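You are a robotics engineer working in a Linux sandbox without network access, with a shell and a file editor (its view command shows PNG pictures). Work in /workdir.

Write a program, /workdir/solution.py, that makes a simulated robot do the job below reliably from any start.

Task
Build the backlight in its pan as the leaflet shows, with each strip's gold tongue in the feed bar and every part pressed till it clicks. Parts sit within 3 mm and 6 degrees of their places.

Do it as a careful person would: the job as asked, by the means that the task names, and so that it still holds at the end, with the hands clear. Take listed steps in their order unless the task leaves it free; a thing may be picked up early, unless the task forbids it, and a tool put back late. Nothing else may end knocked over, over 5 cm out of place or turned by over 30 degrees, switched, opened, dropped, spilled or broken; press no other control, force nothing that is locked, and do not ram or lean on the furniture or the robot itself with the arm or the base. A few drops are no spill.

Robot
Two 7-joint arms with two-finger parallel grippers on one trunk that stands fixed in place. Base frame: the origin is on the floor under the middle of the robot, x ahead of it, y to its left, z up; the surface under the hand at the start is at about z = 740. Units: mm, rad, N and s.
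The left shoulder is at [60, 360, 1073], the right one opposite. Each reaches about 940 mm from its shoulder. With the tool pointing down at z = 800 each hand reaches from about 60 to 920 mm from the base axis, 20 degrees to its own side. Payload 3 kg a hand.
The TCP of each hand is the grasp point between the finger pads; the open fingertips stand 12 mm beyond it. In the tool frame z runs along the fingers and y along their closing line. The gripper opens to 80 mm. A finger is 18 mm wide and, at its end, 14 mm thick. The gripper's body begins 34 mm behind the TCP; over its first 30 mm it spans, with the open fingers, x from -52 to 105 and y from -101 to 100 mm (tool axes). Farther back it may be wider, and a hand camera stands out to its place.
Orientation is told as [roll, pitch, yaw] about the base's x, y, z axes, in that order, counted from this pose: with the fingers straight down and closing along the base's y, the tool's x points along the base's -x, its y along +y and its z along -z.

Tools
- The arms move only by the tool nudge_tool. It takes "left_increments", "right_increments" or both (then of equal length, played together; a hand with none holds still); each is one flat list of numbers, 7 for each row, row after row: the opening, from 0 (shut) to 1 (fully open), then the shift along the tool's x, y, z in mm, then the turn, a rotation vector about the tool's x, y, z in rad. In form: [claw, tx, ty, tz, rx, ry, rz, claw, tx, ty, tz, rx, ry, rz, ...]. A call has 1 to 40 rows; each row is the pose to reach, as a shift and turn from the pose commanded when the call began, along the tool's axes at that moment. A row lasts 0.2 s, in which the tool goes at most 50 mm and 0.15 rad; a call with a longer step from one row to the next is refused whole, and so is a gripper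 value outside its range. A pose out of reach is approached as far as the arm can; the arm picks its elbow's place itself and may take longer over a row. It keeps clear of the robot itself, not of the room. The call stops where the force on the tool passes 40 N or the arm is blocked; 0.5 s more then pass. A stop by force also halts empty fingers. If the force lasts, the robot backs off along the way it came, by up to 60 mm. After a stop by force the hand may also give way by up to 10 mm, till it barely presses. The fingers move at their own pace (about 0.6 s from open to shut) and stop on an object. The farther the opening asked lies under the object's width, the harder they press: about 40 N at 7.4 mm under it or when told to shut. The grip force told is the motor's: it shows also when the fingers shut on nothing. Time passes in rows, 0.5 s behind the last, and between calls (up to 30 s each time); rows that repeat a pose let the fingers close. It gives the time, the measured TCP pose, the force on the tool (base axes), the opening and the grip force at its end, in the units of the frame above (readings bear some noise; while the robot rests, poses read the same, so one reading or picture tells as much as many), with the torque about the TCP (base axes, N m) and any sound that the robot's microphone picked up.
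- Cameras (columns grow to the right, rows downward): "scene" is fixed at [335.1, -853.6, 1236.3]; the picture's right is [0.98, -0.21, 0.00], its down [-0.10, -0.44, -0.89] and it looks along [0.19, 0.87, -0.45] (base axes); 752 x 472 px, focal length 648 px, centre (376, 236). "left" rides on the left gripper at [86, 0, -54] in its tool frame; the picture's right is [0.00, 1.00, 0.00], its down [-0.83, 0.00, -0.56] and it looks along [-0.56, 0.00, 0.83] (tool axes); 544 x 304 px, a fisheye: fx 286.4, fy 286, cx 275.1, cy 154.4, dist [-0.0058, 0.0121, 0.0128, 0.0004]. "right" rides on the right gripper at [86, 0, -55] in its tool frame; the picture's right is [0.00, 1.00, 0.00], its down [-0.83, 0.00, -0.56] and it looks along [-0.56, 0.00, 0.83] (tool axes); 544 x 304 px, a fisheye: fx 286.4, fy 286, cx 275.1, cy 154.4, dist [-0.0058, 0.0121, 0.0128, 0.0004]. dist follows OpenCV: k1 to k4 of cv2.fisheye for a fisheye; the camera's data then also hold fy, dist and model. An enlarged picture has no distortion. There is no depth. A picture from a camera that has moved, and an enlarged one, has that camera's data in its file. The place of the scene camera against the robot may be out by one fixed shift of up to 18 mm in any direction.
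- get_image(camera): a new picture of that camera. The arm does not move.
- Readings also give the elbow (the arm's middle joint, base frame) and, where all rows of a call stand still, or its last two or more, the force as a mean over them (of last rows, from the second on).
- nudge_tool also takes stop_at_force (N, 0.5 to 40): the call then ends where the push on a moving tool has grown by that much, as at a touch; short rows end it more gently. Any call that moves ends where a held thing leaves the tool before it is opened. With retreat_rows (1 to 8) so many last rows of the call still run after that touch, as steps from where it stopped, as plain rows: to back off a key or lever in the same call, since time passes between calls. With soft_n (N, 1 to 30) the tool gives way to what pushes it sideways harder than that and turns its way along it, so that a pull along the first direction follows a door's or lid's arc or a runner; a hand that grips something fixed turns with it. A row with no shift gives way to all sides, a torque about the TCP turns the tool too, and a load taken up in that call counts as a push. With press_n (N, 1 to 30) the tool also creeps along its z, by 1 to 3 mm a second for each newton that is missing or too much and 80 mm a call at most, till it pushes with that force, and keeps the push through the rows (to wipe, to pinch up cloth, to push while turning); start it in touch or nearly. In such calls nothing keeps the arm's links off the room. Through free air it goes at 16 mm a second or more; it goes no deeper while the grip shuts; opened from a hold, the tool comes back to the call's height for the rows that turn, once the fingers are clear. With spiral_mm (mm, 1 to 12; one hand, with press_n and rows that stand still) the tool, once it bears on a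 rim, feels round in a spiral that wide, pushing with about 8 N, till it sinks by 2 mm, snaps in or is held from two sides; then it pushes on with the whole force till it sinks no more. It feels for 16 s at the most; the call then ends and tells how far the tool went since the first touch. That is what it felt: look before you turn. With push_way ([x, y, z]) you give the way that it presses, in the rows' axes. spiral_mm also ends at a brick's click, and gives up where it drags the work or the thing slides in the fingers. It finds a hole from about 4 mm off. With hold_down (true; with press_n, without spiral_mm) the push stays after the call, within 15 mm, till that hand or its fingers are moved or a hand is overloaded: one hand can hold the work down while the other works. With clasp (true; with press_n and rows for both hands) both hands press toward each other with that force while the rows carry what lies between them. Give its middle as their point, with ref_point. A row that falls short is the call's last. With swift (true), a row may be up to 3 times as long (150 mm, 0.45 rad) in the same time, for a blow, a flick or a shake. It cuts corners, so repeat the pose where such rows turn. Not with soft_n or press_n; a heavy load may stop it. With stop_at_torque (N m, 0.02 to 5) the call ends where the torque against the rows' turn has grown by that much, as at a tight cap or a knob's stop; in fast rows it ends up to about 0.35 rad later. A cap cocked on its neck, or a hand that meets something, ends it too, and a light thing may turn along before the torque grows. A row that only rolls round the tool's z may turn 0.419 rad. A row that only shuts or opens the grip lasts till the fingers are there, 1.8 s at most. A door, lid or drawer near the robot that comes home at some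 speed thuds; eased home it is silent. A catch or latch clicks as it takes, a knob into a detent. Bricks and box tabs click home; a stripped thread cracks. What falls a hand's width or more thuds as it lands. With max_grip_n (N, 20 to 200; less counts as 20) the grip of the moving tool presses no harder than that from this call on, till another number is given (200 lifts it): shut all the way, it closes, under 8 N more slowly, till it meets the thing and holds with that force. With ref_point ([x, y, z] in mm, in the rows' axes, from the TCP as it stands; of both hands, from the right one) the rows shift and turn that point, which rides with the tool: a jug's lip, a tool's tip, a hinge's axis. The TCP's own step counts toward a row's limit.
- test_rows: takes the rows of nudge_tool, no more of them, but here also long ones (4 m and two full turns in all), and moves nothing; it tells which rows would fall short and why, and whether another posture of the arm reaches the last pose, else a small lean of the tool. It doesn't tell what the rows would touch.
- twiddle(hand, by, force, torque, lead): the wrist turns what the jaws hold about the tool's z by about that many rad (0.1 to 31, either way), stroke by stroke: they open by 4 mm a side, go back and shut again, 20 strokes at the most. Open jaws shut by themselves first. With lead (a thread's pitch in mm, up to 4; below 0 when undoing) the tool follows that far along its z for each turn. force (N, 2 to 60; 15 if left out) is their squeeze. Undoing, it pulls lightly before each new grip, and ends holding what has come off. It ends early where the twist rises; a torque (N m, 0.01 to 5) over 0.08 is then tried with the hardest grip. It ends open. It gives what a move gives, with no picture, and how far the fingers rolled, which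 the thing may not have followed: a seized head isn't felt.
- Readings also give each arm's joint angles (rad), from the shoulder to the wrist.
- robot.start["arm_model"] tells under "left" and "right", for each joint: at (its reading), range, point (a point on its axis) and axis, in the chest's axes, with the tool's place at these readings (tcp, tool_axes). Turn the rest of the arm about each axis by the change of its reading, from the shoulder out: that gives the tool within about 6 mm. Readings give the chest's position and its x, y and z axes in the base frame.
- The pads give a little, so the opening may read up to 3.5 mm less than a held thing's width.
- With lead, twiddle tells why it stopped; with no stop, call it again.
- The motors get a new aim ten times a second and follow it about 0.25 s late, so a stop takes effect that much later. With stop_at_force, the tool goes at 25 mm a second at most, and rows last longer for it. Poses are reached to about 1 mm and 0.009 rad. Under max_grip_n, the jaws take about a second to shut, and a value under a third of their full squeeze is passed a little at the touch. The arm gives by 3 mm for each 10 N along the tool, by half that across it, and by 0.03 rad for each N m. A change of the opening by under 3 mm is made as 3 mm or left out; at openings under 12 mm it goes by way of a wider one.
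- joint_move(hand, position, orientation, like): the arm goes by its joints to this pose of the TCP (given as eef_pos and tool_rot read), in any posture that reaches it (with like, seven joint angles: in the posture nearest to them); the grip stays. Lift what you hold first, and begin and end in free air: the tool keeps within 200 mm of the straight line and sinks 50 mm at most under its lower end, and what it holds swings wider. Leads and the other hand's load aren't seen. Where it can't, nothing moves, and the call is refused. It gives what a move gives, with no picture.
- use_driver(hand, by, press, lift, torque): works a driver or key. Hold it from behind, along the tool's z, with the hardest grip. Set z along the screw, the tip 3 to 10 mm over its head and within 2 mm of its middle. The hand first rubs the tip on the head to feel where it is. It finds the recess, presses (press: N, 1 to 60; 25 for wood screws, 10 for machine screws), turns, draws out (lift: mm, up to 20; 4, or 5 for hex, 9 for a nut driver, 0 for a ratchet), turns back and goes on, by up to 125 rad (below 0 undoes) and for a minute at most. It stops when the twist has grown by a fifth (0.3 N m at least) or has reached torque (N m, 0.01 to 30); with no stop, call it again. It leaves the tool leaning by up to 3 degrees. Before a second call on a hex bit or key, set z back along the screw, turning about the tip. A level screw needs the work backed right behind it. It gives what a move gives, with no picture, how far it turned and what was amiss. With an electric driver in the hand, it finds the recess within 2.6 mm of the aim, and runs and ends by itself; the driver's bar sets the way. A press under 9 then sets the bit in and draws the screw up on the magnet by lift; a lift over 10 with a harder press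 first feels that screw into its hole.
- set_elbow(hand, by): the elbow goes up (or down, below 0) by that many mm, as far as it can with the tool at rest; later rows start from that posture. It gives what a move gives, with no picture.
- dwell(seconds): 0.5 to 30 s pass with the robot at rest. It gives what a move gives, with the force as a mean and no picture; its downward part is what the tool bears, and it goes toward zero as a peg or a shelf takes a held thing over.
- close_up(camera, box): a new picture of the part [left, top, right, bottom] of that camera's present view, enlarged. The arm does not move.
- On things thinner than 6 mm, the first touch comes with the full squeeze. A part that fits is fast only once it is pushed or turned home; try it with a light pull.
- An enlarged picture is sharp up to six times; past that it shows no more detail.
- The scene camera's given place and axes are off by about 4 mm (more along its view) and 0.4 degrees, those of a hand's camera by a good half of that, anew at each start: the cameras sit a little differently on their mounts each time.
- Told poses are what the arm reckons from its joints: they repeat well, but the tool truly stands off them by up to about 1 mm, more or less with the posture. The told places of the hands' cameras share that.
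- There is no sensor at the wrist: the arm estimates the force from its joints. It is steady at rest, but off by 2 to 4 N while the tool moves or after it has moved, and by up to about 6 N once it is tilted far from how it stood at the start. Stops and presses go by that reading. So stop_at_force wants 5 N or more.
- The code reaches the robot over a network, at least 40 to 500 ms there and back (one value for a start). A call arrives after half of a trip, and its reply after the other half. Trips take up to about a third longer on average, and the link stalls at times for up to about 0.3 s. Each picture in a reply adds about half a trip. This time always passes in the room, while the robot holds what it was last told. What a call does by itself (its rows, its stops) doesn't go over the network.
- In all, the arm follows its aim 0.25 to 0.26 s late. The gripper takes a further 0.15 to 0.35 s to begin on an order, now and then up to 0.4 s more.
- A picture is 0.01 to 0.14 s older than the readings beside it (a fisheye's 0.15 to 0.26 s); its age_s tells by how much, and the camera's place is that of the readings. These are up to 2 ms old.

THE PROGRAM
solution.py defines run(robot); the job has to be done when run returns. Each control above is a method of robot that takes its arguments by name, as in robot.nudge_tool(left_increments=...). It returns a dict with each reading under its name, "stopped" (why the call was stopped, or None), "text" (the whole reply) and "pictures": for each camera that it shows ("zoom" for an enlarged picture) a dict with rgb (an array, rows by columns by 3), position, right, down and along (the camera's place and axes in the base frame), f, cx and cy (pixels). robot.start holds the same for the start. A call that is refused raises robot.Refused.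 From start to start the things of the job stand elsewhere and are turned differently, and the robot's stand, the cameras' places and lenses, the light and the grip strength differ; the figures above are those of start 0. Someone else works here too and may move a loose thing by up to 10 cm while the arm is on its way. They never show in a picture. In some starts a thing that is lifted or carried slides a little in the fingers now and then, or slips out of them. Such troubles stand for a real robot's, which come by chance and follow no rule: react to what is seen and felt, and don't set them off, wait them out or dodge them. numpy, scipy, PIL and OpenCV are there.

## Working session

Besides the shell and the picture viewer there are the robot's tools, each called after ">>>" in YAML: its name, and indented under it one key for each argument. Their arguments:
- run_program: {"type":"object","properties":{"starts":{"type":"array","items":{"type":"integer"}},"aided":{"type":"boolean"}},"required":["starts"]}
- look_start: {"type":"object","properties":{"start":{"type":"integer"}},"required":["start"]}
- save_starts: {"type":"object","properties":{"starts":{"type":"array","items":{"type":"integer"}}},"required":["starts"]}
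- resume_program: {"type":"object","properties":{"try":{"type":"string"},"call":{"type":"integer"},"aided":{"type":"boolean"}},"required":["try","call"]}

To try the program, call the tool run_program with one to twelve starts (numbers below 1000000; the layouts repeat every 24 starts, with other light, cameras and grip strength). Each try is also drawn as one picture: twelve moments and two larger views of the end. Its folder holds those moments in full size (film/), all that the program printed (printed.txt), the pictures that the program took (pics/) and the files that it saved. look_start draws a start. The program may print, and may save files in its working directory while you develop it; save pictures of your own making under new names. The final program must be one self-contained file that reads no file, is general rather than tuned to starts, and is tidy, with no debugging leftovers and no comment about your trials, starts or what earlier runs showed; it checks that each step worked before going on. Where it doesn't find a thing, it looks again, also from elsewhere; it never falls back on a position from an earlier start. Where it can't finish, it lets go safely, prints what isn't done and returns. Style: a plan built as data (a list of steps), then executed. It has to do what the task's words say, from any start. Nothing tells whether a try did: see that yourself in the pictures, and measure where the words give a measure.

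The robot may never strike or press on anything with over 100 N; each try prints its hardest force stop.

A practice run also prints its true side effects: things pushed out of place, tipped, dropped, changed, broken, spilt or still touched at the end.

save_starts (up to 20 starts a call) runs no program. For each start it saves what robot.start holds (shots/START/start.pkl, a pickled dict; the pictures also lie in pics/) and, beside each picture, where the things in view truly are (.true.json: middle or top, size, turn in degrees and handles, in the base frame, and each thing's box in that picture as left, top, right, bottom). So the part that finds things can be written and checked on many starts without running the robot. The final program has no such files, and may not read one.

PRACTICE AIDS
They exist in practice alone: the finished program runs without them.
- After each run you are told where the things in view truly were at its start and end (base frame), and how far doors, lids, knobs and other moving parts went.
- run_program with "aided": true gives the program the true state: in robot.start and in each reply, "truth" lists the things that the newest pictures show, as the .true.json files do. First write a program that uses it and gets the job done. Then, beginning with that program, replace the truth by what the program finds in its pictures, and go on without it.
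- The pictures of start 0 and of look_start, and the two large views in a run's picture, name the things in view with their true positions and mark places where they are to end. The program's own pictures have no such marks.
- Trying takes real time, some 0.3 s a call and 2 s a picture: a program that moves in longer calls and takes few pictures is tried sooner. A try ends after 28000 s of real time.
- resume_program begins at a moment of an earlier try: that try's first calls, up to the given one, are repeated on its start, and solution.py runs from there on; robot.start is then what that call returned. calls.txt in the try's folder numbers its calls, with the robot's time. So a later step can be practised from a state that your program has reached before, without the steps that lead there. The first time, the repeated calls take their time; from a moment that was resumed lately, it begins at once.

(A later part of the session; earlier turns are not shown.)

```bash
cd /workdir; cat src/g_job.py src/h_run.py src/z_dev.py x_pins.py
```

```text
# ---------------------------------------------------------------- the steps

@dataclass(eq=False)
class Step:
    """One part and its seat in the pan's frame, with the marks that the seat shows when empty and when filled."""
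    kind: Kind
    seat: np.ndarray
    empty: list = ()
    filled: list = ()
    aside: tuple = (0, 0, 0)  # how far from the seat the held part has a plain background to be measured against

    def __str__(self):
        return f"{self.kind.name} at ({self.seat[0, 3]:.0f}, {self.seat[1, 3]:.0f}) of the pan"


def strip_step(x):
    seat = frame((x, -2, 11.5), PI / 2)
    return Step(STRIP, seat, rib_shape(x), [replace(LED_DISCS, solids=[apply(seat, disc) for disc in LED_DISCS.solids])])


PLAN = [Step(BAR, frame((0, 126, 7.9))),
        *(strip_step(x) for x in RIBS),
        *(Step(PIN, frame(socket - (0, 0, 7.2)), socket_shape([socket])) for socket in SOCKETS),
        *(Step(RAIL, frame((0, 151.5 * side, 18)), aside=(0, 20 * side, 0)) for side in (1, -1))]

MEETING = frame((500, 0, 1020))  # where one hand passes a part to the other

# Shifts that are tried in turn when a part does not drop into its seat.
MISSES = ((0, 0), (0.8, 0), (-0.8, 0), (1.8, 0), (-1.8, 0), (0, 1.2), (0, -1.2), (3, 0), (-3, 0))


@dataclass(eq=False)
class Carry:
    """A part on its way: the hand's pose in the part's frame, and the pose that the part is to get."""
    arm: Arm
    part: Part
    grip: np.ndarray
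    goal: np.ndarray

    @property
    def pick(self):
        return self.part.pose @ self.grip

    @property
    def put(self):
        return self.goal @ self.grip

    @property
    def load(self):
        """The box round the part in the hand's frame."""
        bulk = apply(inv(self.grip), self.part.kind.bulk)
        return np.c_[bulk.min(0), bulk.max(0)]


def span(kind, grip):
    """How wide a part is between the fingers."""
    return np.ptp(apply(inv(grip), kind.bulk)[:, 1])


def grips_of(part):
    """The poses, in the part's frame, in which a hand can take it, with a cost for the less firm ones."""
    if part.kind is not PIN or is_upright(part.pose):
        pad, side = frame((0, 0, -8)), frame((0, 0, 0.8), roll=-part.cant) @ frame((0, 0, -0.8))
        return [(side @ raised(grip @ pad @ frame(pitch=lean) @ inv(pad), 4 * abs(lean)),
                 norm(grip[:2, 3]) / 20 + (grip - part.kind.grips[0])[2, 3] / 1.5)
                for grip in part.kind.grips for lean in (0, -0.3)]
    middle = part.pose @ PIN_MIDDLE
    heading = np.arctan2(middle[1, 2], middle[0, 2])
    room = middle[2, 3] - part.bulk[:, 2].min() - 1
    ways = [(yaw, lean, 4.5 * np.sin(2 * lean)) for yaw in (0, PI) for lean in (-0.4, -0.25, 0.4, 0.75, 0.85)]
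    found = []
    for yaw, lean, x in ways + list(itertools.product(ROUND, [0], (0, 4.5, -4.5))):
        z = (room - (9 - abs(x)) * abs(np.sin(lean))) / np.cos(lean) - FINGERTIP
        found.append((inv(part.pose) @ frame(middle[:3, 3], heading + yaw, lean) @ frame((-x, 0, -z)),
                      4 * abs(np.sin(yaw)) + 4 * abs(np.sin(2 * yaw)) + abs(x) / 10))
    return found


def seats_for(kind, seat, grip):
    """The poses in which a part fits a seat."""
    if kind is PIN:
        return [seat @ frame(yaw=-angles(grip)[0])]
    return [seat @ frame(yaw=turn) for turn in kind.turns]


def holder_seats(holders, grip):
    """Poses of a pin with its stem in a holder; the tilted ones spare the hand some lean and right themselves."""
    yaw, lean, roll = angles(grip)
    tilts = [tilt for tilt in (0.1, 0.25, 0.4) if -0.7 < lean - np.sign(lean) * tilt < 0.8 and abs(roll) < 0.05]
    return [holder @ frame((0, 0, HOLDER_TOP - STEM + 2.2 + 5.4 * tilt), turn, -np.sign(lean) * tilt)
            @ frame((0, 0, -2.2), -yaw) for holder in holders for turn in ROUND[::2] for tilt in tilts]


def lying_poses(spots, grip):
    """Poses of a pin laid on spots with the hand square to them, since the fingers square the pin up."""
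    rests = [frame((0, 0, height), pitch=tilt) @ inv(PIN_MIDDLE) for tilt, height in PIN_RESTS]
    skews = [wrap(4 * angles(rest @ grip)[0]) / 4 for rest in rests]
    return [spot @ frame(yaw=-skew) @ rest for spot in spots for rest, skew in zip(rests, skews)]


class Job(Bench):
    def __init__(self, robot, plan):
        super().__init__(robot, plan)
        self.carry = None
        self.tried = []

    def choose(self, parts, goals_for, limit=np.inf):
        """The easiest way to take one of the parts and bring it to one of the poses `goals_for(grip)`."""
        def effort(pose):
            failures = sum(norm((pose - other)[:3, 3]) < 10 and norm(turn_of(inv(pose) @ other)) < 0.2
                           for other in self.tried)
            return 6 * failures + abs(angles(pose)) @ (0.2, 3, 8) + np.array([arm.strain(pose) for arm in self.arms])

        options = []
        for part in parts:
            obstacles = self.obstacles(but=part)
            for grip, cost in grips_of(part):
                pick, width = part.pose @ grip, span(part.kind, grip)
                cost += effort(pick) + self.crowding(pick, width + PLAY, obstacles)
                for goal in goals_for(grip) if min(cost) < limit else ():
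                    put = raised(goal @ grip, max(part.kind.let_go_between[0], 1.5))
                    costs = cost + effort(put) + self.crowding(put, width, obstacles)
                    tilt = np.arccos(min(goal[2, 2], 1))
                    costs += 8 * tilt + 4 * tilt ** 2 + norm((pick - put)[:3, 3]) / 500
                    options += [(total + 0.3 * (arm is not self.active), Carry(arm, part, grip, goal))
                                for total, arm in zip(costs, self.arms) if total < limit]
        options.sort(key=lambda option: option[0])
        for _ in range(30):
            if not options:
                break
            cost, carry = options.pop(0)
            self.use(carry.arm)
            LOG("  option", cost, carry.arm.side, carry.grip[[0, 2], 3], *[np.r_[(inv(self.pan) @ p)[:3, 3], angles(p)[:2]] for p in (carry.pick, carry.put)])
            there = [raised(carry.pick, 50), carry.pick]
            if carry.arm.reaches(there + [raised(carry.put, 50), carry.put]):
                return carry
            if not carry.arm.reaches(there):
                options = [(c, other) for c, other in options if other.arm is not carry.arm or other.grip is not carry.grip]
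        return None

    def inspect_pin(self, pin):
        """Looks at a pin from near and strikes it off if there is none; after the last, less likely places follow."""
        place = (pin.pose @ PIN_MIDDLE)[:3, 3]
        poses = [eye(place + (-12, 0, 135), lean=0.3), eye(place + (-105, 0, 115))]
        arm = self.handiest(poses[0])
        pin.pose, pin.inspected = read_pin(self.pan, place, [self.near_view(arm, pose, place) for pose in poses]), True
        others = [part for part in self.parts(PIN) if part.inspected and part is not pin]
        if pin.pose is None or not apart([pin], others + [part for part in self.seated if part.kind is PIN]):
            self.loose.remove(pin)
            if self.maybe_pins and not self.parts(PIN):
                self.loose.append(self.maybe_pins.pop(0))

    def check_place(self, carry):
        """Sees from just above whether a part is still there and where exactly, unless something hides it."""
        part, kind = carry.part, carry.part.kind
        middle = (part.pose @ PIN_MIDDLE)[:3, 3] if kind is PIN else None
        if kind is PIN:
            sight = facing(middle, apply(carry.arm.pose, CAMERA_AT))
            if clearance(sight, [((-15, 4), (-5, 5), (10, 100))], self.obstacles(but=part)) < 0:
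                return
        spread = (1.5, 1.5, 1, 0, 0, 0) if kind is PIN else (3, 3, 1, 0.003, 0.005, 0.015)
        pose, share = fit((kind.back if part.overturned else kind).shape, part.pose, [carry.arm.look(middle)], spread,
                          (5, 3, 2, 1, 0.6), frame(part.pose[:3, 3]))
        LOG("  pre", six(inv(part.pose) @ pose), share)
        if share < 0.5:
            raise Trouble(f"the {kind.name} is no longer where it was seen")
        part.pose = pose

    def pick_up(self, carry):
        """Feels down round a part with the fingers a little wider than it, grips it and lifts it."""
        arm, part, kind = carry.arm, carry.part, carry.part.kind
        self.hover(arm, carry.pick, 28, opening=span(kind, carry.grip) + PLAY)
        self.check_place(carry)
        self.maybe_pins = []
        self.tried.append(carry.pick)
        height = arm.lower(carry.pick)
        LOG("  at", six(inv(carry.pick) @ arm.pose))
        if height > 2.5:
            raise Trouble(f"the fingers met something on their way down to the {kind.name}")
        if arm.touches:
            arm.move(raised(arm.aim, 0.7))
        carry.grip = inv(part.pose) @ arm.pose
        carry.grip = carry.grip @ frame((0, carry.load[1].mean(), 0))
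        self.carry = carry
        arm.set_fingers(0)
        LOG("  gripped", arm.width, six(inv(carry.pick) @ arm.pose))
        if not part.cant:
            self.check_hold()
        arm.move(raised(arm.aim, 25), stride=5, stop_at_force=15)

    def check_hold(self):
        carry = self.carry
        if not carry.part.kind.width - 4 < carry.arm.width < span(carry.part.kind, carry.grip) + 2:
            raise Trouble(f"the {carry.part.kind.name} is not rightly in the fingers")

    def measure_hold(self):
        """Sees how the part sits in the fingers, slid or not; gives the view with the part masked out."""
        self.check_hold()
        carry, arm, kind = self.carry, self.carry.arm, self.carry.part.kind
        pads, pose = arm.pose @ frame((0, 0, -8)), arm.pose @ inv(carry.grip)
        view = arm.look(pose[:3, 3] if kind is PIN else None, 28)
        if kind is PIN:
            shape = [replace(patch, cue=unlike) for patch in kind.shape]
            fits = (fit(shape, pose @ frame((0, 0, z)), [view], (0, 0, 1.5, 0, 0, 0), (3, 2, 1)) for z in (0, -3, -6))
        else:
            slides = [frame((x, 0, z), pitch=pitch) for x in (0, 5, -5) for pitch in (0, 0.08, -0.08, 0.2, -0.2)
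                      for z in (0, -3, -6)]
            fits = (fit(kind.shape, pads @ slide @ inv(pads) @ pose, [view], (2, 0.3, 2, 0.005, 0.04, 0.015),
                        about=pads) for slide in slides)
        found, share = best_fit(fits, 0.8 if kind is STRIP else 0.65)
        LOG("  hold", six(inv(arm.pose) @ found @ carry.grip), share)
        if share < (0.25 if kind is PIN else 0.35):
            raise Trouble(f"the {kind.name} is not rightly in the fingers")
        carry.grip = inv(found) @ arm.pose
        view.hide(found, kind.solids)
        return view

    def bring(self, aside=(0, 0, 0)):
        self.use(self.carry.arm)
        self.tried.append(self.carry.put)
        self.hover(self.carry.arm, shifted(self.carry.put, aside), 15, load=[self.carry.load])

    def set_down(self, measure_seat, aside=(0, 0, 0)):
        """Brings the part over its seat, lines it up by sight and lowers it till it is in."""
        carry, arm, kind = self.carry, self.carry.arm, self.carry.part.kind
        lowest, highest = kind.let_go_between
        self.bring(aside)
        over = arm.aim
        for miss in MISSES:
            seat = measure_seat(self.measure_hold())
            grip = carry.grip @ frame((*miss, 0))
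            arm.thread([seat @ pose @ grip for pose in kind.entry])
            LOG("  thread", six(inv(seat @ carry.grip) @ arm.pose), _last[0][arm.side + '_ft_force']) if kind.entry else 0
            height = arm.lower(seat @ grip, lowest, force=7 if kind is RAIL else 10)
            LOG("  down", height, six(inv(seat @ carry.grip) @ arm.pose), self.clicks())
            if height < highest:
                carry.goal = seat
                return
            arm.move(raised(arm.aim, (over - arm.aim)[2, 3]), over, stride=8, rest=2)
        raise Trouble(f"the {kind.name} does not go into its seat")

    def lay_down(self):
        """Brings the part to its goal, lowers it till it bears, and lets go."""
        self.bring()
        self.carry.arm.lower(self.carry.put, -0.5)
        self.let_go()

    def let_go(self):
        arm, part = self.carry.arm, self.carry.part
        part.pose, self.carry = self.carry.goal, None
        arm.set_fingers(max(part.kind.width, arm.width + 1) + 3)
        arm.move(raised(arm.aim, 24), stride=8)

    def put_back(self):
        """Returns what a hand still holds to where it came from or, if that has failed, lowers it where it is."""
        carry = self.carry
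        if carry is not None and carry.arm.width > 1:
            failed_before, carry.goal = carry.goal is carry.part.pose, carry.part.pose
            if failed_before:
                carry.arm.feel_down((carry.arm.pose - self.pan)[2, 3], 7, stride=9)
            if failed_before or norm((carry.arm.pose - carry.pick)[:3, 3]) < 5:
                self.let_go()
            else:
                self.lay_down()
        self.carry = None

    def clicks(self):
        return sum(arm.clicks for arm in self.arms)

    def press_home(self, part, yaw, clicks):
        """Presses on a part with the shut fingertips, harder each time, till more than `clicks` have been heard."""
        over = frame(apply(part.pose, part.kind.press_at) + (0, 0, 8 + FINGERTIP), yaw)
        arm = self.handiest(over)
        self.travel(arm, raised(over, 12), opening=0)
        for force in (24, 30, 35):
            arm.settle(over, 0.7)
            start = arm.aim
            arm.feel_down(8 + 0.7 * force, force, 0.85)
            height = arm.pose[2, 3] - over[2, 3] + 8
            LOG("  press", force, height, six(inv(over) @ arm.pose)[:2], self.clicks() - clicks, _last[0][arm.side + '_ft_force'])
            arm.move(start, stride=10)
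            if abs(height) > 3.5:
                raise Trouble(f"the {part.kind.name} does not lie in its seat")
            if self.clicks() > clicks:
                return
        raise Trouble(f"the {part.kind.name} did not click home")

    def open_spots(self, near):
        """Poses on the mat in which a lying pin can be taken by a leaning hand."""
        def awkwardness(spot):
            pick = spot @ frame((2, 0, 16), pitch=0.8)
            return (self.crowding(pick, 40, obstacles) + min(arm.strain(pick) for arm in self.arms)
                    + max(30 - norm(obstacles - spot[:3, 3], axis=1).min(), 0) / 3 + norm((spot - near)[:3, 3]) / 300)

        obstacles = self.obstacles()
        return sorted((self.pan @ frame((x, y, 0), heading) for x in range(-175, -120, 15) for y in range(-280, 281, 15)
                       for heading in (0, PI / 2, -PI / 2)), key=awkwardness)[:4]

    def stand_up(self, pins):
        """Brings one of the fallen pins upright into a holder or, where no hand can, lays it out in the open."""
        def seat_seen(view):
            holder = min(empty, key=lambda pose: norm((pose - carry.goal)[:3, 3]))
            seen, share = fit(HOLDER_SHAPE, holder, [view], (1, 1.5, 1, 0, 0, 0))
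            LOG("  holder", six(inv(holder) @ seen)[:3], share, np.arccos(carry.goal[2, 2]))
            return seen @ inv(holder) @ carry.goal if share > 0.4 else carry.goal

        empty = [pose for pose in (self.pan @ holder for holder in self.holders)
                 if all(norm((part.bulk - pose[:3, 3])[:, :2], axis=1).min() > 12 for part in self.loose)]
        carry = self.choose(pins, functools.partial(holder_seats, empty), TOUCH)
        if carry is not None:
            self.pick_up(carry)
            self.set_down(seat_seen)
            self.let_go()
        else:
            carry = self.choose(pins, functools.partial(lying_poses, self.open_spots(pins[0].pose)))
            if carry is None:
                raise Trouble("no hand gets at the fallen pin")
            self.pick_up(carry)
            self.lay_down()
        carry.part.inspected = False

    def standing_pins(self):
        """The pins that stand, each seen from near. A fallen one is stood up if it lies in the pan or is the last."""
        for _ in range(6):
            while unseen := [pin for pin in self.parts(PIN) if not pin.inspected]:
                self.inspect_pin(min(unseen, key=lambda pin: norm((pin.pose - self.active.pose)[:3, 3])))
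            due = list(filter(self.over_pan, self.parts(PIN))) or self.parts(PIN)
            standing = [pin for pin in due if is_upright(pin.pose)]
            if standing or not due:
                return standing
            self.stand_up(due)
        raise Trouble("the fallen pin does not stay upright")

    def hand_over(self, heading):
        """Holds an overturned part out on edge, so that the other hand can take it from its top."""
        given, kind = self.carry, self.carry.part.kind
        giver, taker = sorted(self.arms, key=lambda arm: arm is not given.arm)
        on_edge = MEETING @ frame(roll=giver.sign * PI / 2) @ heading
        grip = next(grip for grip in kind.grips if (heading @ grip)[0, 0] > 0 and abs((grip - given.grip)[0, 3]) > 40)
        self.travel(giver, on_edge @ given.grip, load=[given.load])
        taker.move(on_edge @ raised(grip, 50), rest=2, opening=kind.width + 20)
        taker.move(giver.pose @ inv(given.grip) @ grip, stride=5, rest=2, stop_at_force=15)
        taker.set_fingers(0)
        LOG("  taken", taker.width, giver.width, six(inv(giver.pose @ inv(given.grip) @ grip) @ taker.pose), giver.joints, taker.joints, _last[0]['left_ft_force'])
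        if not kind.width - 4 < taker.width < kind.width + 2:
            taker.set_fingers(kind.width + 20)
            raise Trouble(f"the {kind.name} was not handed over")
        self.carry = replace(given, arm=taker, grip=grip)
        giver.set_fingers(kind.width + 20)
        giver.move(giver.aim @ frame((0, 0, 50)))

    def lay_flat(self, part):
        """Lays a canted or overturned part across the pan, the right way up."""
        carry = self.choose([part], lambda grip: [MEETING @ inv(grip)])
        if carry is None:
            raise Trouble(f"no hand gets at the fallen {part.kind.name}")
        self.pick_up(carry)
        heading = frame(yaw=PI * (carry.grip[0, 0] < 0))
        if part.overturned:
            self.hand_over(heading)
        else:
            carry.grip = frame(roll=part.cant) @ carry.grip
        self.carry.goal = self.pan @ frame((0, 38, 26 if part.kind is STRIP else 11.3)) @ heading
        part.pose = self.carry.goal.copy()
        self.lay_down()

    def next_parts(self, kind):
        """The parts to choose from: what lies in the pan or on top of others has to go first."""
        if kind is PIN:
            return self.standing_pins()
        ranks = {part: part.bulk[:, 2].mean() + 12 * self.over_pan(part) for part in self.parts(kind)}
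        due = [part for part, rank in ranks.items() if rank > max(ranks.values()) - 4]
        flat = [part for part in due if not part.cant]
        if due and not flat:
            self.lay_flat(due[0])
        return flat or due[:1]

    def install(self, step):
        parts = self.next_parts(step.kind)
        if not parts:
            raise Trouble(f"no {step.kind.name} is to be seen")
        carry = self.choose(parts, functools.partial(seats_for, step.kind, self.pan @ step.seat))
        if carry is None:
            raise Trouble(f"no hand gets the {step.kind.name} to its seat")
        self.pick_up(carry)
        clicks, seat = self.clicks(), inv(self.pan) @ carry.goal
        self.set_down(lambda view: self.refit_pan([view], (1.5, 1.5, 0.4, 0, 0, 0.004), (2.5, 1.5, 1, 0.6),
                                                  frame(view.hand_pose[:3, 3])) @ seat, step.aside)
        self.let_go()
        self.press_home(carry.part, angles(carry.put)[0], clicks)
        self.loose.remove(carry.part)
        self.done.append(step)
        self.tried = []

    def achieve(self, step):
        """Tries a step till it is done; after a mishap the hand is emptied and the bench looked over anew."""
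        for attempt in range(ATTEMPTS):
            try:
                self.put_back()
                self.get_bearings()
                if attempt or not self.loose:
                    self.survey(offset=(0, 0, 20, -20)[attempt % 4])
                self.install(step)
                return True
            except self.mishaps as mishap:
                print(f"{step}: {mishap}")
        return False

    def retire(self):
        """Lets go and takes the hands clear."""
        for action in (self.put_back, self.put_back, *[functools.partial(self.use, None)] * 2):
            try:
                action()
            except self.mishaps as mishap:
                print(mishap)


def run(robot):
    job = Job(robot, PLAN)
    undone = list(itertools.dropwhile(job.achieve, PLAN))
    job.retire()
    print("Not done: " + "; ".join(map(str, undone)) if undone else "Every part has clicked home.")

# ---- development only
import pickle, time
np.set_printoptions(precision=2, suppress=True, linewidth=200)
_log = open('log.txt', 'w')
def LOG(*a): _print(f'[v{_n[0]} c{_c[0]}]', *[np.round(x, 2) if isinstance(x, (float, np.floating, np.ndarray, list)) else x for x in a], file=_log, flush=True)
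def DEBUG(*a): pass
def six(E): return np.r_[E[:3, 3], turn_of(E) * 1e3]
_look = Arm.look; _n = [0]
def look(self, *a, **k):
    v = _look(self, *a, **k); _n[0] += 1
    pickle.dump(dict(png=cv2.imencode('.png', np.rint(v.rgb / self.gain).astype(np.uint8))[1], f=v.f, cx=v.centre[0] + .5, cy=v.centre[1] + .5, hand=v.hand_pose, mount=self.mount, opening=v.opening, gain=self.gain, side=self.side, pan=B[0].pan), open(f'v{_n[0]:03d}.pkl', 'wb'))
    return v
Arm.look = look
B = []
_init = Bench.__init__
def init(self, *a): _init(self, *a); B.append(self)
Bench.__init__ = init
_print = print
def print(*a): _print(*a); LOG('PRINT', *a)
_c = [0]; _last = [None]
class Counting:
    def __init__(s, r): s._r = r; s.start = r.start; s.Refused = r.Refused
    def __getattr__(s, k):
        def call(**kw):
            _c[0] += 1
            r = getattr(s._r, k)(**kw)
            _last[0] = r
            if r.get('heard') and k != 'nudge_tool': LOG('HEARD in', k, r['heard'])
            if r.get('heard') and r['heard'] != 'snap' or r.get('stopped') and 'stop_at_force' not in kw: LOG('EVENT', k, r.get('heard'), r.get('stopped'))
            if k == 'test_rows' and 'every row' not in r['text']: LOG('   ', r['text'][:200])
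            return r
        return call
_run = run
def run(robot):
    t = time.time(); _run(Counting(robot)); _print('seated', len(B[0].seated), 'real', round(time.time() - t), 'cpu', round(time.process_time()))
_install = Job.install
def install(self, step): LOG(str(step)); _install(self, step)
Job.install = install

def _run(robot):
    job = Job(robot, PLAN)
    rng = np.random.default_rng(int(robot.start['pictures']['scene']['rgb'].sum()) % 1000)
    job.get_bearings(); job.survey()
    pins = job.standing_pins()
    for pin in pins[:len(pins) - 2]:
        try:
            obstacles = job.obstacles(but=pin)
            for _ in range(200):
                p = pin.pose[:3, 3] + np.r_[rng.uniform(-80, 80, 2), 0]; q = apply(inv(job.pan), p)
                if ground(q) == 0 and q[0] > -180 and abs(q[1]) < 285 and norm((obstacles - p)[:, :2], axis=1).min() > 14: break
            c = job.choose([pin], lambda grip: [frame(p, -angles(grip)[0] + t) for t in (0, 1, -1)])
            job.pick_up(c); job.bring()
            job.carry = None; pin.pose = c.goal
            c.arm.move(raised(c.put, 4) @ frame(pitch=rng.choice([-.22, .22])), stride=8, rest=1)
            c.arm.set_fingers(20); c.arm.move(raised(c.arm.aim, 30))
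        except Exception as t: print('prep', repr(t)); job.put_back()
    job.tried = []
    job.survey()
    for step in PLAN[5:]:
        if not job.achieve(step): break
    job.retire()
```

```bash
cd /workdir; cat src/a_geom.py src/e_arm.py src/f_bench.py
```

```text
"""Builds the backlight in its pan: feed bar, four light strips, five support pins, two end rails.

Each hand first calibrates its camera on its own finger pads and on the pan. Then, for each step
of the plan, a part is found, gripped, measured in the fingers, set on its seat and pressed till
its click is heard. Poses are 4 x 4 matrices; units are mm, rad and N.
"""
import copy
import functools
import itertools
from dataclasses import dataclass, replace

import cv2
import numpy as np
from numpy.linalg import inv, norm
from scipy import ndimage
from scipy.linalg import block_diag
from scipy.spatial import cKDTree
from scipy.spatial.transform import Rotation

PI = np.pi


# ---------------------------------------------------------------- geometry

def frame(xyz=(0, 0, 0), yaw=0.0, pitch=0.0, roll=0.0):
    pose = np.eye(4)
    pose[:3, :3] = Rotation.from_euler("xyz", [roll, pitch, yaw]).as_matrix()
    pose[:3, 3] = xyz
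    return pose


def facing(place, target):
    """The frame at a place whose z points at a target."""
    ray = target - place
    return frame(place, np.arctan2(ray[1], ray[0]), np.arccos(ray[2] / norm(ray)))


def twist(six):
    """The pose made of a shift and a rotation vector."""
    pose = np.eye(4)
    pose[:3, :3] = cv2.Rodrigues(np.array(six[3:], float))[0]
    pose[:3, 3] = six[:3]
    return pose


def turn_of(pose):
    return Rotation.from_matrix(pose[:3, :3]).as_rotvec()


def angles(pose):
    """Yaw, pitch and roll of a pose."""
    return np.array([np.arctan2(pose[1, 0], pose[0, 0]), -np.arcsin(np.clip(pose[2, 0], -1, 1)),
                     np.arctan2(pose[2, 1], pose[2, 2])])


def apply(pose, points):
    return np.asarray(points, float) @ pose[:3, :3].T + pose[:3, 3]


def shifted(pose, by):
    pose = pose.copy()
    pose[:3, 3] += by
    return pose


def raised(pose, by):
    return shifted(pose, (0, 0, by))


def wrap(angle):
    return (angle + PI) % (2 * PI) - PI


def box(xs, ys, zs):
    """The corners of a box."""
    return np.array(list(itertools.product(xs, ys, zs)), float)


def lathe(profile, x=0.0, y=0.0):
    """Points of an upright round solid with the given (radius, height) profile."""
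    turn = np.arange(24) * PI / 12
    return np.vstack([np.c_[x + r * np.cos(turn), y + r * np.sin(turn), np.full(24, z)] for r, z in profile])


def block(xs, ys, zs, step=2.5):
    """Points that fill a box."""
    return box(*(np.linspace(a, b, int(np.ceil((b - a) / step)) + 1) for a, b in (xs, ys, zs)))


# ---------------------------------------------------------------- one arm

UPPER_ARM, FOREARM, WRIST_BESIDE, WRIST_BEHIND = 327, 393, 88, 207
FOLDED = 235  # how near to the shoulder the wrist may come


class Trouble(Exception):
    """Something went wrong that another attempt may mend."""


class Arm:
    """Moves one hand and takes its pictures. `pose` is where it is, `aim` where it is told to be."""

    def __init__(self, robot, side):
        self.robot, self.side, self.sign = robot, side, 1 if side == "left" else -1
        self.shoulder = np.add(robot.start["chest position"], robot.start["arm_model"][side]["point"][0])
        self.parking, self.parked_joints = frame((340, 480 * self.sign, 1050)), None
        self.clicks = 0
        self.read(robot.start)
        self.aim, self.opening = self.pose, 80
        self.lens = robot.start["pictures"][side]
        camera = np.eye(4)
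        camera[:3] = np.column_stack([self.lens[key] for key in ("right", "down", "along", "position")])
        self.mount, self.gain = inv(self.pose) @ camera, np.ones(3)

    def read(self, reply):
        self.pose = frame(reply[self.side + "_eef_pos"], *reply[self.side + "_tool_rot"][::-1])
        self.width = reply[self.side + "_gripper_width"]
        self.touches = bool(reply.get("stopped"))
        self.fell_short = "out of reach" in reply.get("text", "")
        self.joints = np.array(reply[self.side + "_joint angles"])
        self.clicks += any(sound in str(reply.get("heard")) for sound in ("snap", "click"))

    def easy_yaw(self, pose):
        """The yaw that has the wrist in the middle of its range."""
        x, y, _ = pose[:3, 3] - self.shoulder
        return np.arctan2(y, x) - self.sign * PI / 4

    def posture(self, pose):
        """The distance from the shoulder to the wrist and the wrist's bend, with the elbow on top."""
        x, y, z = (self.shoulder - pose[:3, 3]) @ pose[:3, :3]
        out, up = np.hypot(x, y) - WRIST_BESIDE, z - WRIST_BEHIND
        stretch = np.hypot(out, up)
        corner = np.arccos(np.clip((FOREARM ** 2 + stretch ** 2 - UPPER_ARM ** 2) / (2 * FOREARM * stretch), -1, 1))
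        return stretch, 1.36 - corner - np.arctan2(up, out)

    def strain(self, pose):
        """A cost that grows as the arm nears full stretch, full fold, the other arm or the end of its wrist's range."""
        (stretch, bend), wrist = self.posture(pose), apply(pose, (0, 0, WRIST_BEHIND))
        across = norm((wrist - self.shoulder * (1, -1, 1))[:2])
        roll = abs(wrap(angles(pose)[0] - self.easy_yaw(pose)))
        excess = [(stretch - 612) / 45, (FOLDED + 15 - stretch) / 22, (-0.35 - bend) / 0.07, (290 - across) / 45,
                  (-self.sign * wrist[1] - 50) / 130, (roll - 2.2) / 0.25]
        return (np.maximum(excess, 0) ** 2).sum()

    def route(self, start, goal):
        """Poses from one to another, on a line that bends away from the shoulder where the arm would fold up."""
        def unfolded(pose):
            away = (pose[:3, 3] - self.shoulder) * (1, 1, 0)
            return pose if self.posture(pose)[0] > FOLDED else unfolded(shifted(pose, 4 * away / norm(away)))

        return [*map(unfolded, self.way([goal], 40, 0.12, start)[:-1]), goal]

    def way(self, goals, stride=45, turn=0.13, start=None):
        """Poses along straight lines through the goals; the wrist turns within its range."""
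        def coordinates(pose):
            yaw, pitch, roll = angles(pose)
            return np.r_[pose[:3, 3], self.easy_yaw(pose) + wrap(yaw - self.easy_yaw(pose)), pitch, roll]

        poses = []
        ends = [coordinates(pose) for pose in (self.aim if start is None else start, *goals)]
        for a, b in zip(ends, ends[1:]):
            count = int(max(norm((b - a)[:3]) / stride, norm((b - a)[3:]) / turn)) + 1
            poses += [frame(c[:3], *c[3:]) for c in np.linspace(a, b, count + 1)[1:]]
        return poses

    def rows(self, poses):
        """The rows for a series of poses; their turns run on past half a turn."""
        numbers, last = [], np.zeros(3)
        for pose in poses:
            change = inv(self.aim) @ pose
            turn = turn_of(change)
            last = min(turn, turn * (1 - 2 * PI / max(norm(turn), 1e-9)), key=lambda way: norm(way - last))
            numbers += [self.opening / 80, *(change[:3, 3] * (-1, 1, -1)), *(last * (-1, 1, -1))]
        return {self.side + "_increments": [float(number) for number in numbers]}

    def reaches(self, goals):
        return "every row is in reach" in self.robot.test_rows(**self.rows(self.way(goals, 400, 1.0)))["text"]

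    def move(self, *goals, stride=45, rest=0, opening=None, **guard):
        self.opening = self.opening if opening is None else opening
        poses, detours = self.way(goals, stride) + [goals[-1]] * rest, 0
        while poses:
            call, poses = poses[:22], poses[22:]
            reply = self.robot.nudge_tool(**self.rows(call), **guard)
            self.read(reply)
            off = inv(call[-1]) @ self.pose
            astray = reply["stopped"] or norm(off[:3, 3]) > 6 or norm(turn_of(off)) > 0.05
            self.aim = self.pose if astray or self.fell_short else call[-1]
            if reply["stopped"]:
                raise Trouble(f"the {self.side} arm was {reply['stopped']}")
            if astray and poses:
                detours += 1
                if detours > 2:
                    raise Trouble(f"the {self.side} arm does not get to its goal")
                poses = self.way(poses, stride)

    def untangle(self):
        """Gives the parked arm the posture that it had when it was first parked."""
        LOG("  parked", self.side, self.joints)
        if self.parked_joints is None:
            self.parked_joints = self.joints
        elif abs(self.joints - self.parked_joints).max() > 0.7:
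            self.read(self.robot.joint_move(hand=self.side, position=self.parking[:3, 3].tolist(),
                                            orientation=[0.0, 0.0, 0.0], like=self.parked_joints.tolist()))
            self.aim = self.parking
            LOG("  untangled", self.joints, six(inv(self.parking) @ self.pose))

    def set_fingers(self, opening):
        self.move(self.aim, rest=3, opening=opening)

    def settle(self, goal, tolerance=0.35):
        """Corrects the aim till the hand really stands at the goal."""
        for _ in range(4):
            error = inv(self.pose) @ goal
            if norm(error[:3, 3] * (1, 1, 0.5)) < tolerance and norm(turn_of(error) * (0.3, 0.5, 1)) < tolerance / 70:
                return
            self.move(self.aim @ error, stride=5, rest=2, stop_at_force=12)
        if norm((self.pose - goal)[:3, 3]) > 2.5:
            raise Trouble(f"the {self.side} arm does not get to its goal")

    def feel_down(self, depth, force, stride=2.0):
        """Goes down by `depth`, or till the push has grown by `force`."""
        reply = self.robot.nudge_tool(**self.rows(self.way([raised(self.aim, -depth)], stride)), stop_at_force=force)
        self.read(reply)
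        self.aim = raised(self.aim, (self.pose - self.aim)[2, 3] if self.touches or self.fell_short else -depth)

    def lower(self, goal, least=0.0, force=7):
        """Lines up over a goal and feels down till `least` above it; gives the height at which the hand stops."""
        for stop in (12, least) if (self.pose - goal)[2, 3] > 19 else (least,):
            height = (self.pose - goal)[2, 3]
            self.settle(raised(goal, height))
            self.feel_down(height - stop, force)
            if self.touches:
                break
        return (self.pose - goal)[2, 3]

    def thread(self, poses):
        """Feels down to the first of the poses and, if it gets there, eases through the others."""
        if poses and self.lower(poses[0]) < 2:
            self.move(*(self.aim @ inv(self.pose) @ pose for pose in poses), stride=1.5, stop_at_force=25)

    def look(self, at=None, radius=25):
        """A wide view, or one of what lies within `radius` of a point."""
        height, width = self.lens["rgb"].shape[:2]
        centre, half = np.array([self.lens["cx"], height / 2]), 185
        if at is not None:
            ray = apply(inv(self.pose @ self.mount), at)
            bearing = ray[:2] / norm(ray[:2]) * np.arctan2(norm(ray[:2]), ray[2])
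            centre = np.clip((self.lens["cx"], self.lens["cy"]) + self.lens["f"] * bearing, 0, (width, height))
            half = self.lens["f"] * np.arctan(radius / norm(ray))
        frame_box = np.clip([centre - half, centre + half], 0, (width, height)).round().astype(int).ravel().tolist()
        picture = self.robot.close_up(camera=self.side, box=frame_box)["pictures"]["zoom"]
        return View(picture, self.pose, self.mount, self.width, self.gain)


# ---------------------------------------------------------------- the workbench

# Places in the pan's frame and leans from which each camera looks its half of the mat over.
LOOKOUTS = ((-185, 220, 200, 0.3), (-185, 50, 200, 0.3), (-170, 140, 290, 0.3),
            (-80, 80, 300, 0.2), (-80, 240, 300, 0.2))
TOUCH = 30  # the cost of a pose in which the hand would touch something
PLAY = 6.5  # how much wider than a part the fingers are opened to take it
ATTEMPTS = 6


def eye(camera_place, yaw=0.0, lean=0.0):
    """The pose of a hand whose camera is at the given place."""
    return frame(camera_place, yaw, lean) @ frame(-CAMERA_AT)


def clearance(pose, boxes, points, scale=1):
    """By how much boxes in a hand's frame could grow before they hold one of the points; negative if they do."""
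    local = apply(inv(pose), points).T.copy()
    return min((np.maximum(sides[:, :1] - local, local - sides[:, 1:]) * scale).max(0).min(initial=99)
               for sides in np.array(boxes))


class Bench:
    """What is known of the things on the bench, and how the arms get about among them."""

    def __init__(self, robot, plan):
        self.arms = [Arm(robot, "right"), Arm(robot, "left")]
        self.mishaps = (Trouble, robot.Refused)
        self.plan, self.done, self.uncalibrated = plan, [], list(self.arms)
        self.active = self.pan = None
        self.loose, self.holders, self.maybe_pins, self.clutter = [], [], [], np.zeros((0, 3))

    @property
    def seated(self):
        return [Part(step.kind, self.pan @ step.seat) for step in self.done]

    def missing(self, kind):
        return sum(step.kind is kind and step not in self.done for step in self.plan)

    def parts(self, kind):
        return [part for part in self.loose if part.kind is kind]

    def over_pan(self, part):
        return in_pan(apply(inv(self.pan), part.bulk)).any()

    def obstacles(self, but=None):
        return np.vstack([apply(self.pan, FIXTURE_TOPS), self.clutter,
                          *(apply(self.pan @ pose, HOLDER_BODY[-24::2]) for pose in self.holders),
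                          *(part.bulk for part in self.loose + self.seated if part is not but)])

    def crowding(self, pose, opening, obstacles):
        """A cost that grows as the fingers or the body of a hand come near to anything, and leaps at a touch."""
        boxes = gripper_boxes(opening)
        distances = norm(obstacles - pose[:3, 3], axis=1)
        corners = apply(inv(self.pan) @ pose, np.vstack([box(*sides) for sides in boxes]))
        heights = corners[:, 2] - ground(corners)
        fingers = clearance(pose, boxes[:4], obstacles[distances < 70], np.array([[1], [1], [5]]))
        body = min(clearance(pose, boxes[4:], obstacles[distances < 220]), heights[32:].min())
        return ((max(5 - fingers, 0) / 2) ** 2 + (max(16 - body, 0) / 5) ** 2 + max(-heights[:32].min(), 0)
                + TOUCH * (fingers < 0 or body < 5))

    def travel(self, arm, goal, opening=None, load=()):
        """Goes up, across and down, as low as is safe for the hand and for the boxes of its load."""
        obstacles = self.obstacles()
        obstacles = obstacles[obstacles[:, 2] > self.pan[2, 3] + 20]
        boxes = [*gripper_boxes(80), *load]
        for height in self.pan[2, 3] + np.arange(55, 220, 8):
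            up, over = (raised(pose, max(height - pose[2, 3], 0)) for pose in (arm.aim, goal))
            route = arm.route(up, over)
            if all(clearance(pose, boxes, obstacles) > 14 for pose in route):
                break
        if (opening or 0) > arm.opening and up[2, 3] > arm.aim[2, 3] + 10:
            arm.move(up)
        arm.move(up, *route, over, goal, rest=2, opening=opening)

    def hover(self, arm, goal, least, opening=None, load=()):
        """Goes over a goal, at least `least` above it and so that the fingers and their load are in free air."""
        obstacles = self.obstacles()
        boxes, scale = [*gripper_boxes(opening or arm.width)[:4], *load], np.array([[0.6], [0.6], [1]])
        height = next((h for h in range(least, 50, 2) if clearance(raised(goal, h), boxes, obstacles, scale) > 5), 50)
        self.travel(arm, raised(goal, height), opening, load)

    def handiest(self, pose):
        """Takes the arm for which a pose is easiest into use."""
        self.use(min(self.arms, key=lambda arm: arm.strain(pose) + 0.7 * (arm is not self.active)))
        return self.active

    def use(self, arm):
        """Parks every arm but this one."""
        for other in self.arms:
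            if other is not arm and norm((other.pose - other.parking)[:3, 3]) > 40:
                self.travel(other, other.parking)
                other.untangle()
        self.active = arm

    def near_view(self, arm, pose, place):
        """A view of a place from a pose of the hand, or from as far above it as the things round about demand."""
        obstacles = self.obstacles()
        while clearance(pose, gripper_boxes(60), obstacles) < 12:
            pose = raised(pose, 6)
        self.travel(arm, pose, opening=60)
        view = arm.look(place, 35)
        for part in self.seated:
            view.hide(part.pose, part.kind.solids)
        return view

    def view_from(self, arm, place, yaw=0.0, lean=0.0):
        self.use(arm)
        self.travel(arm, self.pan @ eye(place, yaw, lean), opening=80)
        return arm.look()

    def locate_pan(self):
        for arm in self.arms:
            arm.move(shifted(arm.aim, (min(400 - arm.aim[0, 3], 0), 0, 20)), arm.parking)
            arm.untangle()
        for arm, y in itertools.product(self.arms, (-40, 150, -200)):
            arm.move(frame((470, y, 1070), pitch=0.1), rest=2)
            view = arm.look()
            view.rgb *= finger_gain(view)
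            self.pan = find_pan(view)
            if self.pan is not None:
                self.active = arm
                return
            arm.move(arm.parking)
        raise Trouble("the pan is not to be seen")

    def calibrate(self, arm):
        """Finds how the camera sits on the hand, its colour balance, and the pan's exact pose."""
        side = arm.sign
        views = [self.view_from(arm, *where) for where in (
            ((0, 130 * side, 170), -side * PI / 2), ((-60, 0, 210), 0, 0.3),
            ((-70, -110 * side, 170), side), ((-120, 0, 170),))]
        found = calibration(views, arm.mount, self.pan)
        if found is None:
            raise Trouble("the pan's sockets are not to be seen")
        arm.mount, self.pan = found
        colours, seen = views[1].chart(level(self.pan, (-90, 90), (-145, 145), 5, 4))
        arm.gain = arm.gain * 160 / np.median(colours[seen], 0)

    def get_bearings(self):
        if self.pan is None:
            self.locate_pan()
        while self.uncalibrated:
            self.calibrate(self.uncalibrated[0])
            self.uncalibrated.pop(0)

    def refit_pan(self, views, spread, reaches, about=None):
        """The pan's pose as the views show it by its rim and the marks of its seats; keeps track of its place."""
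        shape = RIM_SHAPE + [patch for step in self.plan for patch in (step.filled if step in self.done else step.empty)]
        pan, share = fit(shape, self.pan, views, spread, reaches, about)
        LOG("  pan", six(inv(self.pan if about is None else about) @ pan @ inv(self.pan) @ (self.pan if about is None else about)), share)
        if share < 0.3:
            return self.pan
        self.pan = raised(pan, (self.pan - pan)[2, 3])
        return pan

    def survey(self, offset=0):
        """Looks the whole mat over, from lookouts shifted by `offset`, and lists what is loose on it."""
        views = []
        for arm in sorted(self.arms, key=lambda arm: arm is not self.active):
            views += [self.view_from(arm, (x + offset, y * arm.sign + offset, z), 0, lean) for x, y, z, lean in LOOKOUTS]
        self.refit_pan(views, (4, 4, 0, 0, 0, 0.02), (8, 5, 3, 2, 1))
        self.holders = max(self.holders, find_holders(self.pan, views), key=len)
        self.clutter = find_clutter(self.pan, views)
        for view, part in itertools.product(views, self.seated):
            view.hide(part.pose, part.kind.solids)
        found = []
        for kind in (STRIP, BAR, RAIL):
            known = [part.pose for part in self.parts(kind)]
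            found += find_long_parts(kind, self.missing(kind), self.pan, views, known, self.seated)
        left_in_pan = [Part(PIN, pin.pose) for pin in self.parts(PIN) if pin.inspected and self.over_pan(pin)]
        pins, count = apart(left_in_pan + find_pins(self.pan, views), found + self.seated), self.missing(PIN)
        self.loose, self.maybe_pins = found + pins[:count], pins[count:count + 8]
        LOG("survey", *[p.kind.name[-4:] + "(%.0f,%.0f,%.0f)" % tuple(apply(inv(self.pan), p.pose[:3, 3])) for p in self.loose], len(self.holders))
```

```bash
cd /workdir; cat src/b_models.py | sed -n 1,238p
```

```text
# ---------------------------------------------------------------- what things look like

def brighter(fall):
    return fall.mean(-1)


def darker(fall):
    return -fall.mean(-1)


def redder(fall):
    return fall[..., 0]


def paler(fall):
    return fall[..., ::2].mean(-1)


def yellower(fall):
    return fall[..., :2].mean(-1) - fall[..., 2]


def greener(fall):
    return fall[..., 1] - fall[..., 0]


def blacker(fall):
    return np.maximum(-1.5 * greener(fall), 0.5 * darker(fall))


def unlike(fall):
    return norm(fall, axis=-1) / np.sqrt(3)


@dataclass(eq=False)
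class Patch:
    """Convex solids with one outline; `cue` rates a change of colour from its outside to its inside."""
    solids: list
    cue: callable
    spacing: float = 1.0
    only: callable = None
    on_hand: bool = False


# The hand's frame: origin at the TCP, z up along the fingers, y their closing line, the camera at -x.
FINGERTIP = 12.2
CAMERA_AT = np.array([-86.0, 0.0, 54.0])
PAD = [-8.8, 9.5, -9.6, 5.0]


def gripper_boxes(opening):
    """Boxes round the fingertips, fingers, body, rear box, camera, its bracket and the wrist."""
    gap = opening / 2
    return [((-9, 9), (gap, gap + 15), (-FINGERTIP, 7)), ((-9, 9), (-gap - 15, -gap), (-FINGERTIP, 7)),
            ((-11, 11), (gap, gap + 27), (7, 40)), ((-11, 11), (-gap - 27, -gap), (7, 40)),
            ((-22, 22), (-102, 102), (34, 60)), ((-32, 32), (-104, 104), (60, 130)),
            ((30, 53), (-28, 28), (56, 115)), ((-112, -70), (-15, 15), (44, 90)),
            ((-85, -30), (-8, 8), (66, 115)), ((-55, 55), (-90, 90), (115, 280))]


def pad_shape(opening):
    """The outer and lower edges of the black pads, on the side that faces the camera."""
    gap = opening / 2
    faces = [box([PAD[0]], (side * gap, side * (gap + PAD[1])), (PAD[2], PAD[3])) for side in (1, -1)]
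    return [Patch(faces, darker, 0.15, lambda p: (abs(p[:, 1]) > gap + 1) & (p[:, 2] < PAD[3] - 1), True)]


# The pan's frame: origin in the middle of its underside, y along its length toward the feed bar.
SOCKETS = np.array([(48, 75, 12), (48, -85, 12), (0, -5, 12), (-48, 75, 12), (-48, -85, 12)], float)
RIBS = (72, 24, -24, -72)


def socket_shape(sockets):
    return [Patch([lathe([(7.2, z)], x, y) for x, y, z in sockets], brighter),
            Patch([lathe([(3.95, z)], x, y) for x, y, z in sockets], darker, 0.6)]


RIM_SHAPE = [Patch([box((-97.8, 97.8), (s * 150.2, s * 152.8), [25.8]) for s in (1, -1)]
                   + [box((s * 95.2, s * 97.8), (-152.8, 152.8), [25.8]) for s in (1, -1)], brighter, 4)]


def rib_shape(x):
    return [Patch([box((x - 4.65, x + 4.65), (-130.7, 99.7), [11.3])], brighter, 6)]


# The fixture in the pan's frame: a green mat with guides for the pan, rests for the parts, and the leaflets.
MAT_X, MAT_Y, MAT_THICKNESS = (-203, 151), (-310, 310), 12
TABLE_EDGE = -223
MAT_HEIGHT = 740 + MAT_THICKNESS
FIXTURE_TOPS = np.vstack(
    [block((-98, 98), (y, y + 2.5), (26, 26), 4) for y in (-152.8, 150.3)]
    + [block((x, x + 2.5), (-153, 153), (26, 26), 4) for x in (-97.8, 95.3)]
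    + [block((x - 4.7, x + 4.7), (-131, 100), (11.3, 11.3), 10) for x in RIBS]
    + [[(x, 68, 18.5), (x, -102, 18.5)] for x in RIBS]
    + [lathe([(7.2, z)], x, y)[::2] for x, y, z in SOCKETS]
    + [block((x - 4, x + 4), ys, (12, 12), 8) for x in (72, -58) for ys in ((178, 300), (-210, -178))]
    + [block((-184, -148), (y - 4, y + 4), (12, 12), 8) for y in (75, 185)]
    + [block((-30, 30), (y, y), (8, 8), 8) for y in (163, -163)] + [block((-108, -108), (-60, 60), (8, 8), 8)]
    + [block((x, x), (-450, 450), (z, z), 6) for x, z in ((MAT_X[0], 0), (TABLE_EDGE, -MAT_THICKNESS))]
    + [apply(frame((MAT_X[1], 0, 0), pitch=-0.944), block((0, 330), (-210, 530), (0, 0), 15))])


def in_pan(places):
    return (abs(places[..., :2]) < (98, 153)).all(-1)


def ground(places):
    """The height of the pan's floor, the mat, the table or the room's floor under places."""
    x, y = places[..., 0], places[..., 1]
    return np.select([in_pan(places), (x > MAT_X[0]) & (abs(y) < MAT_Y[1]), x > TABLE_EDGE],
                     [3, 0, -MAT_THICKNESS], -MAT_HEIGHT)


def within(u, v, us, vs):
    return (u >= us[0]) & (u <= us[1]) & (v >= vs[0]) & (v <= vs[1])


def paleness(rgb):
    return np.log(rgb.min(-1) + 15)


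def greyness(rgb):
    """0 for the green of the mat, 1 for what has no green tint."""
    return np.clip(1 - (rgb[..., 1] - rgb[..., 0]) / (rgb[..., 1] + rgb[..., 0] + 10) / 0.16, 0, 1)


def blackness(rgb):
    return greyness(rgb) * np.clip((150 - rgb.max(-1)) / 40, 0, 1)


def greenness(rgb):
    return (rgb[..., 1] - rgb[..., 0]) / 50


def saturation(rgb):
    return np.ptp(rgb, axis=-1) / (rgb.max(-1) + 30)


@dataclass(eq=False)
class Kind:
    """A kind of part. Its frame has the origin under its middle, x along it and z up."""
    name: str
    solids: list
    shape: list
    width: float
    grips: list
    press_at: tuple
    let_go_between: tuple  # heights above the seat between which its pegs, socket or wall guide it
    entry: tuple = ()  # poses, in its seat's frame, through which it is threaded in
    turns: tuple = (0, PI)
    feature: callable = paleness
    pattern: callable = None
    face: Patch = None  # what shows only while it is the right way up
    back: "Kind" = None  # what it looks like when it is overturned

    def bulk(self):
        return np.vstack([block(*zip(solid.min(0), solid.max(0)), 6) if len(solid) == 8 else solid[::2]
                          for solid in self.solids])


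def grips(offsets, heights, yaws=(0, PI)):
    return [frame(yaw=yaw) @ frame((x, 0, z)) for x, z, yaw in itertools.product(offsets, heights, yaws)]


OVERTURN = frame((0, 0, 1.6), roll=PI)  # lays the plate of a bar or a strip on its back

CLIPS, BAR_HOLES = (-72, -24, 24, 72), (-48, 48)
BAR_PLATE = box((-88, 88), (-9, 9), (0, 1.6))
BAR_CLIPS = [box((x + a, x + b), (-8.1, 8.1), (1.6, top)) for x in CLIPS
             for a, b, top in ((-9.5, 9.5, 2.6), (-9.5, -7.4, 9.4), (7.4, 9.5, 9.4))]
BAR = Kind(
    "feed bar", [BAR_PLATE, *BAR_CLIPS],
    [Patch(BAR_CLIPS, brighter, 2), Patch([lathe([(2.55, 1.4)], x) for x in BAR_HOLES], unlike, 0.7)],
    width=18, grips=grips((0, 24, -24, 48, -48), (7.2, 10.2, 11.7)), press_at=(0, 0, 1.6), let_go_between=(4.2, 5.9),
    pattern=lambda u, v: within(u, v, (-96, 96), (-11, 11)) * np.where((abs(u % 48 - 24) < 10) & (abs(v) < 9), 1, -1),
    face=Patch(BAR_CLIPS, redder, 1, lambda p: abs(p[:, 1]) < 7))
BAR.back = replace(
    BAR, shape=[Patch([BAR_PLATE], greener, 3), BAR.shape[1]], feature=greenness,
    pattern=lambda u, v: 2 * within(u, v, (-88, 88), (-9, 9)) - 1 * within(u, v, (-100, 100), (-16, 16)))

LEDS, STRIP_HOLES = (95, 40.5, -14, -68.5, -123), (70, -100)
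STRIP_PLATE, TONGUE = box((-134, 116), (-8, 8), (0, 1.6)), box((115, 134), (-6, 6), (0, 1.6))
LED_DISCS = Patch([lathe([(2.2, 7.6)], x) for x in LEDS], yellower, 0.7)
STRIP = Kind(
    "light strip", [STRIP_PLATE, TONGUE, *(lathe([(7.5, 1.6), (7.5, 5), (5, 7.6)], x) for x in LEDS)],
    [Patch([STRIP_PLATE], brighter, 6), Patch([lathe([(2.45, 0.9)], x) for x in STRIP_HOLES], darker, 0.7),
     LED_DISCS, Patch([STRIP_PLATE, TONGUE], redder, 1.5, lambda p: (p[:, 0] > 115.9) | (p[:, 0] < -133.9))],
    width=16, grips=grips(np.arange(-81, 82, 13.5), (5.2, 9.2, 11.7)), press_at=(14, 0, 1.6),
    let_go_between=(2.8, 5.2), turns=(0,), face=LED_DISCS,
    pattern=lambda u, v: 2 * within(u, v, (-134, 116), (-8, 8)) - 1 * within(u, v, (-146, 128), (-14, 14)))
STRIP.back = replace(STRIP, shape=[patch for patch in STRIP.shape if patch is not LED_DISCS])

RAIL_BODY = box((-94.5, 94.5), (-6.85, 6.85), (0, 12))
RAIL = Kind(
    "end rail", [RAIL_BODY],
    [Patch([RAIL_BODY], blacker, 3, lambda p: abs(p[:, 0]) < 94),
     Patch([RAIL_BODY], blacker, 0.7, lambda p: abs(p[:, 0]) > 94)],
    width=13.7, grips=grips((-12, -40, -70), (14, 19)), press_at=(0, 0, 12), let_go_between=(-3, 2.5),
    entry=(frame((-1.5, 0, 8.5), pitch=0.05), frame((1, 0, 8.5), pitch=0.05), frame((1, 0, 4)), frame((0, 0, 4))),
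    feature=blackness,
    pattern=lambda u, v: 2 * within(u, v, (-95, 95), (-8, 8)) - 1 * within(u, v, (-110, 110), (-15, 15)))

ROUND = tuple(np.arange(24) * PI / 12)
STEM = 7
PIN_SOLIDS = [lathe([(1.3, 0), (2.5, 2), (2.5, STEM)]), lathe([(6.5, STEM), (6.5, 16.5), (3, 18.5)]),
              lathe([(3, 18.5), (1.3, 22)])]
PIN_MIDDLE = frame((0, 0, 11.7))
PIN_RESTS = ((PI / 2, 6.5), (2.34, 8.2))  # tilt and height of the middle of a pin on its side or on its cone
PIN = Kind("support pin", PIN_SOLIDS, [Patch(PIN_SOLIDS, paler, 0.6)], width=13,
           grips=grips((0, 4, -4), (20.5,), ROUND), press_at=(0, 0, 22), let_go_between=(0, 4.2), turns=ROUND)

HOLDER_TOP = 10
HOLDER_BODY = lathe([(7.5, 0), (7.5, HOLDER_TOP - 0.5), (7, HOLDER_TOP)])
HOLDER_SHAPE = [Patch([HOLDER_BODY], lambda fall: -greener(fall)), Patch([lathe([(3.9, HOLDER_TOP)])], darker, 0.6)]


@dataclass(eq=False)
class Part:
    kind: Kind
    pose: np.ndarray
    inspected: bool = False

    @property
    def bulk(self):
        return apply(self.pose, self.kind.bulk)

    @property
    def cant(self):
        """By how much a long part is rolled off its underside, unless that is little."""
        roll = angles(self.pose)[2]
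        return roll if abs(roll) > 0.2 and self.kind is not PIN else 0

    @property
    def overturned(self):
        return self.kind.back is not None and self.pose[2, 2] < 0
```

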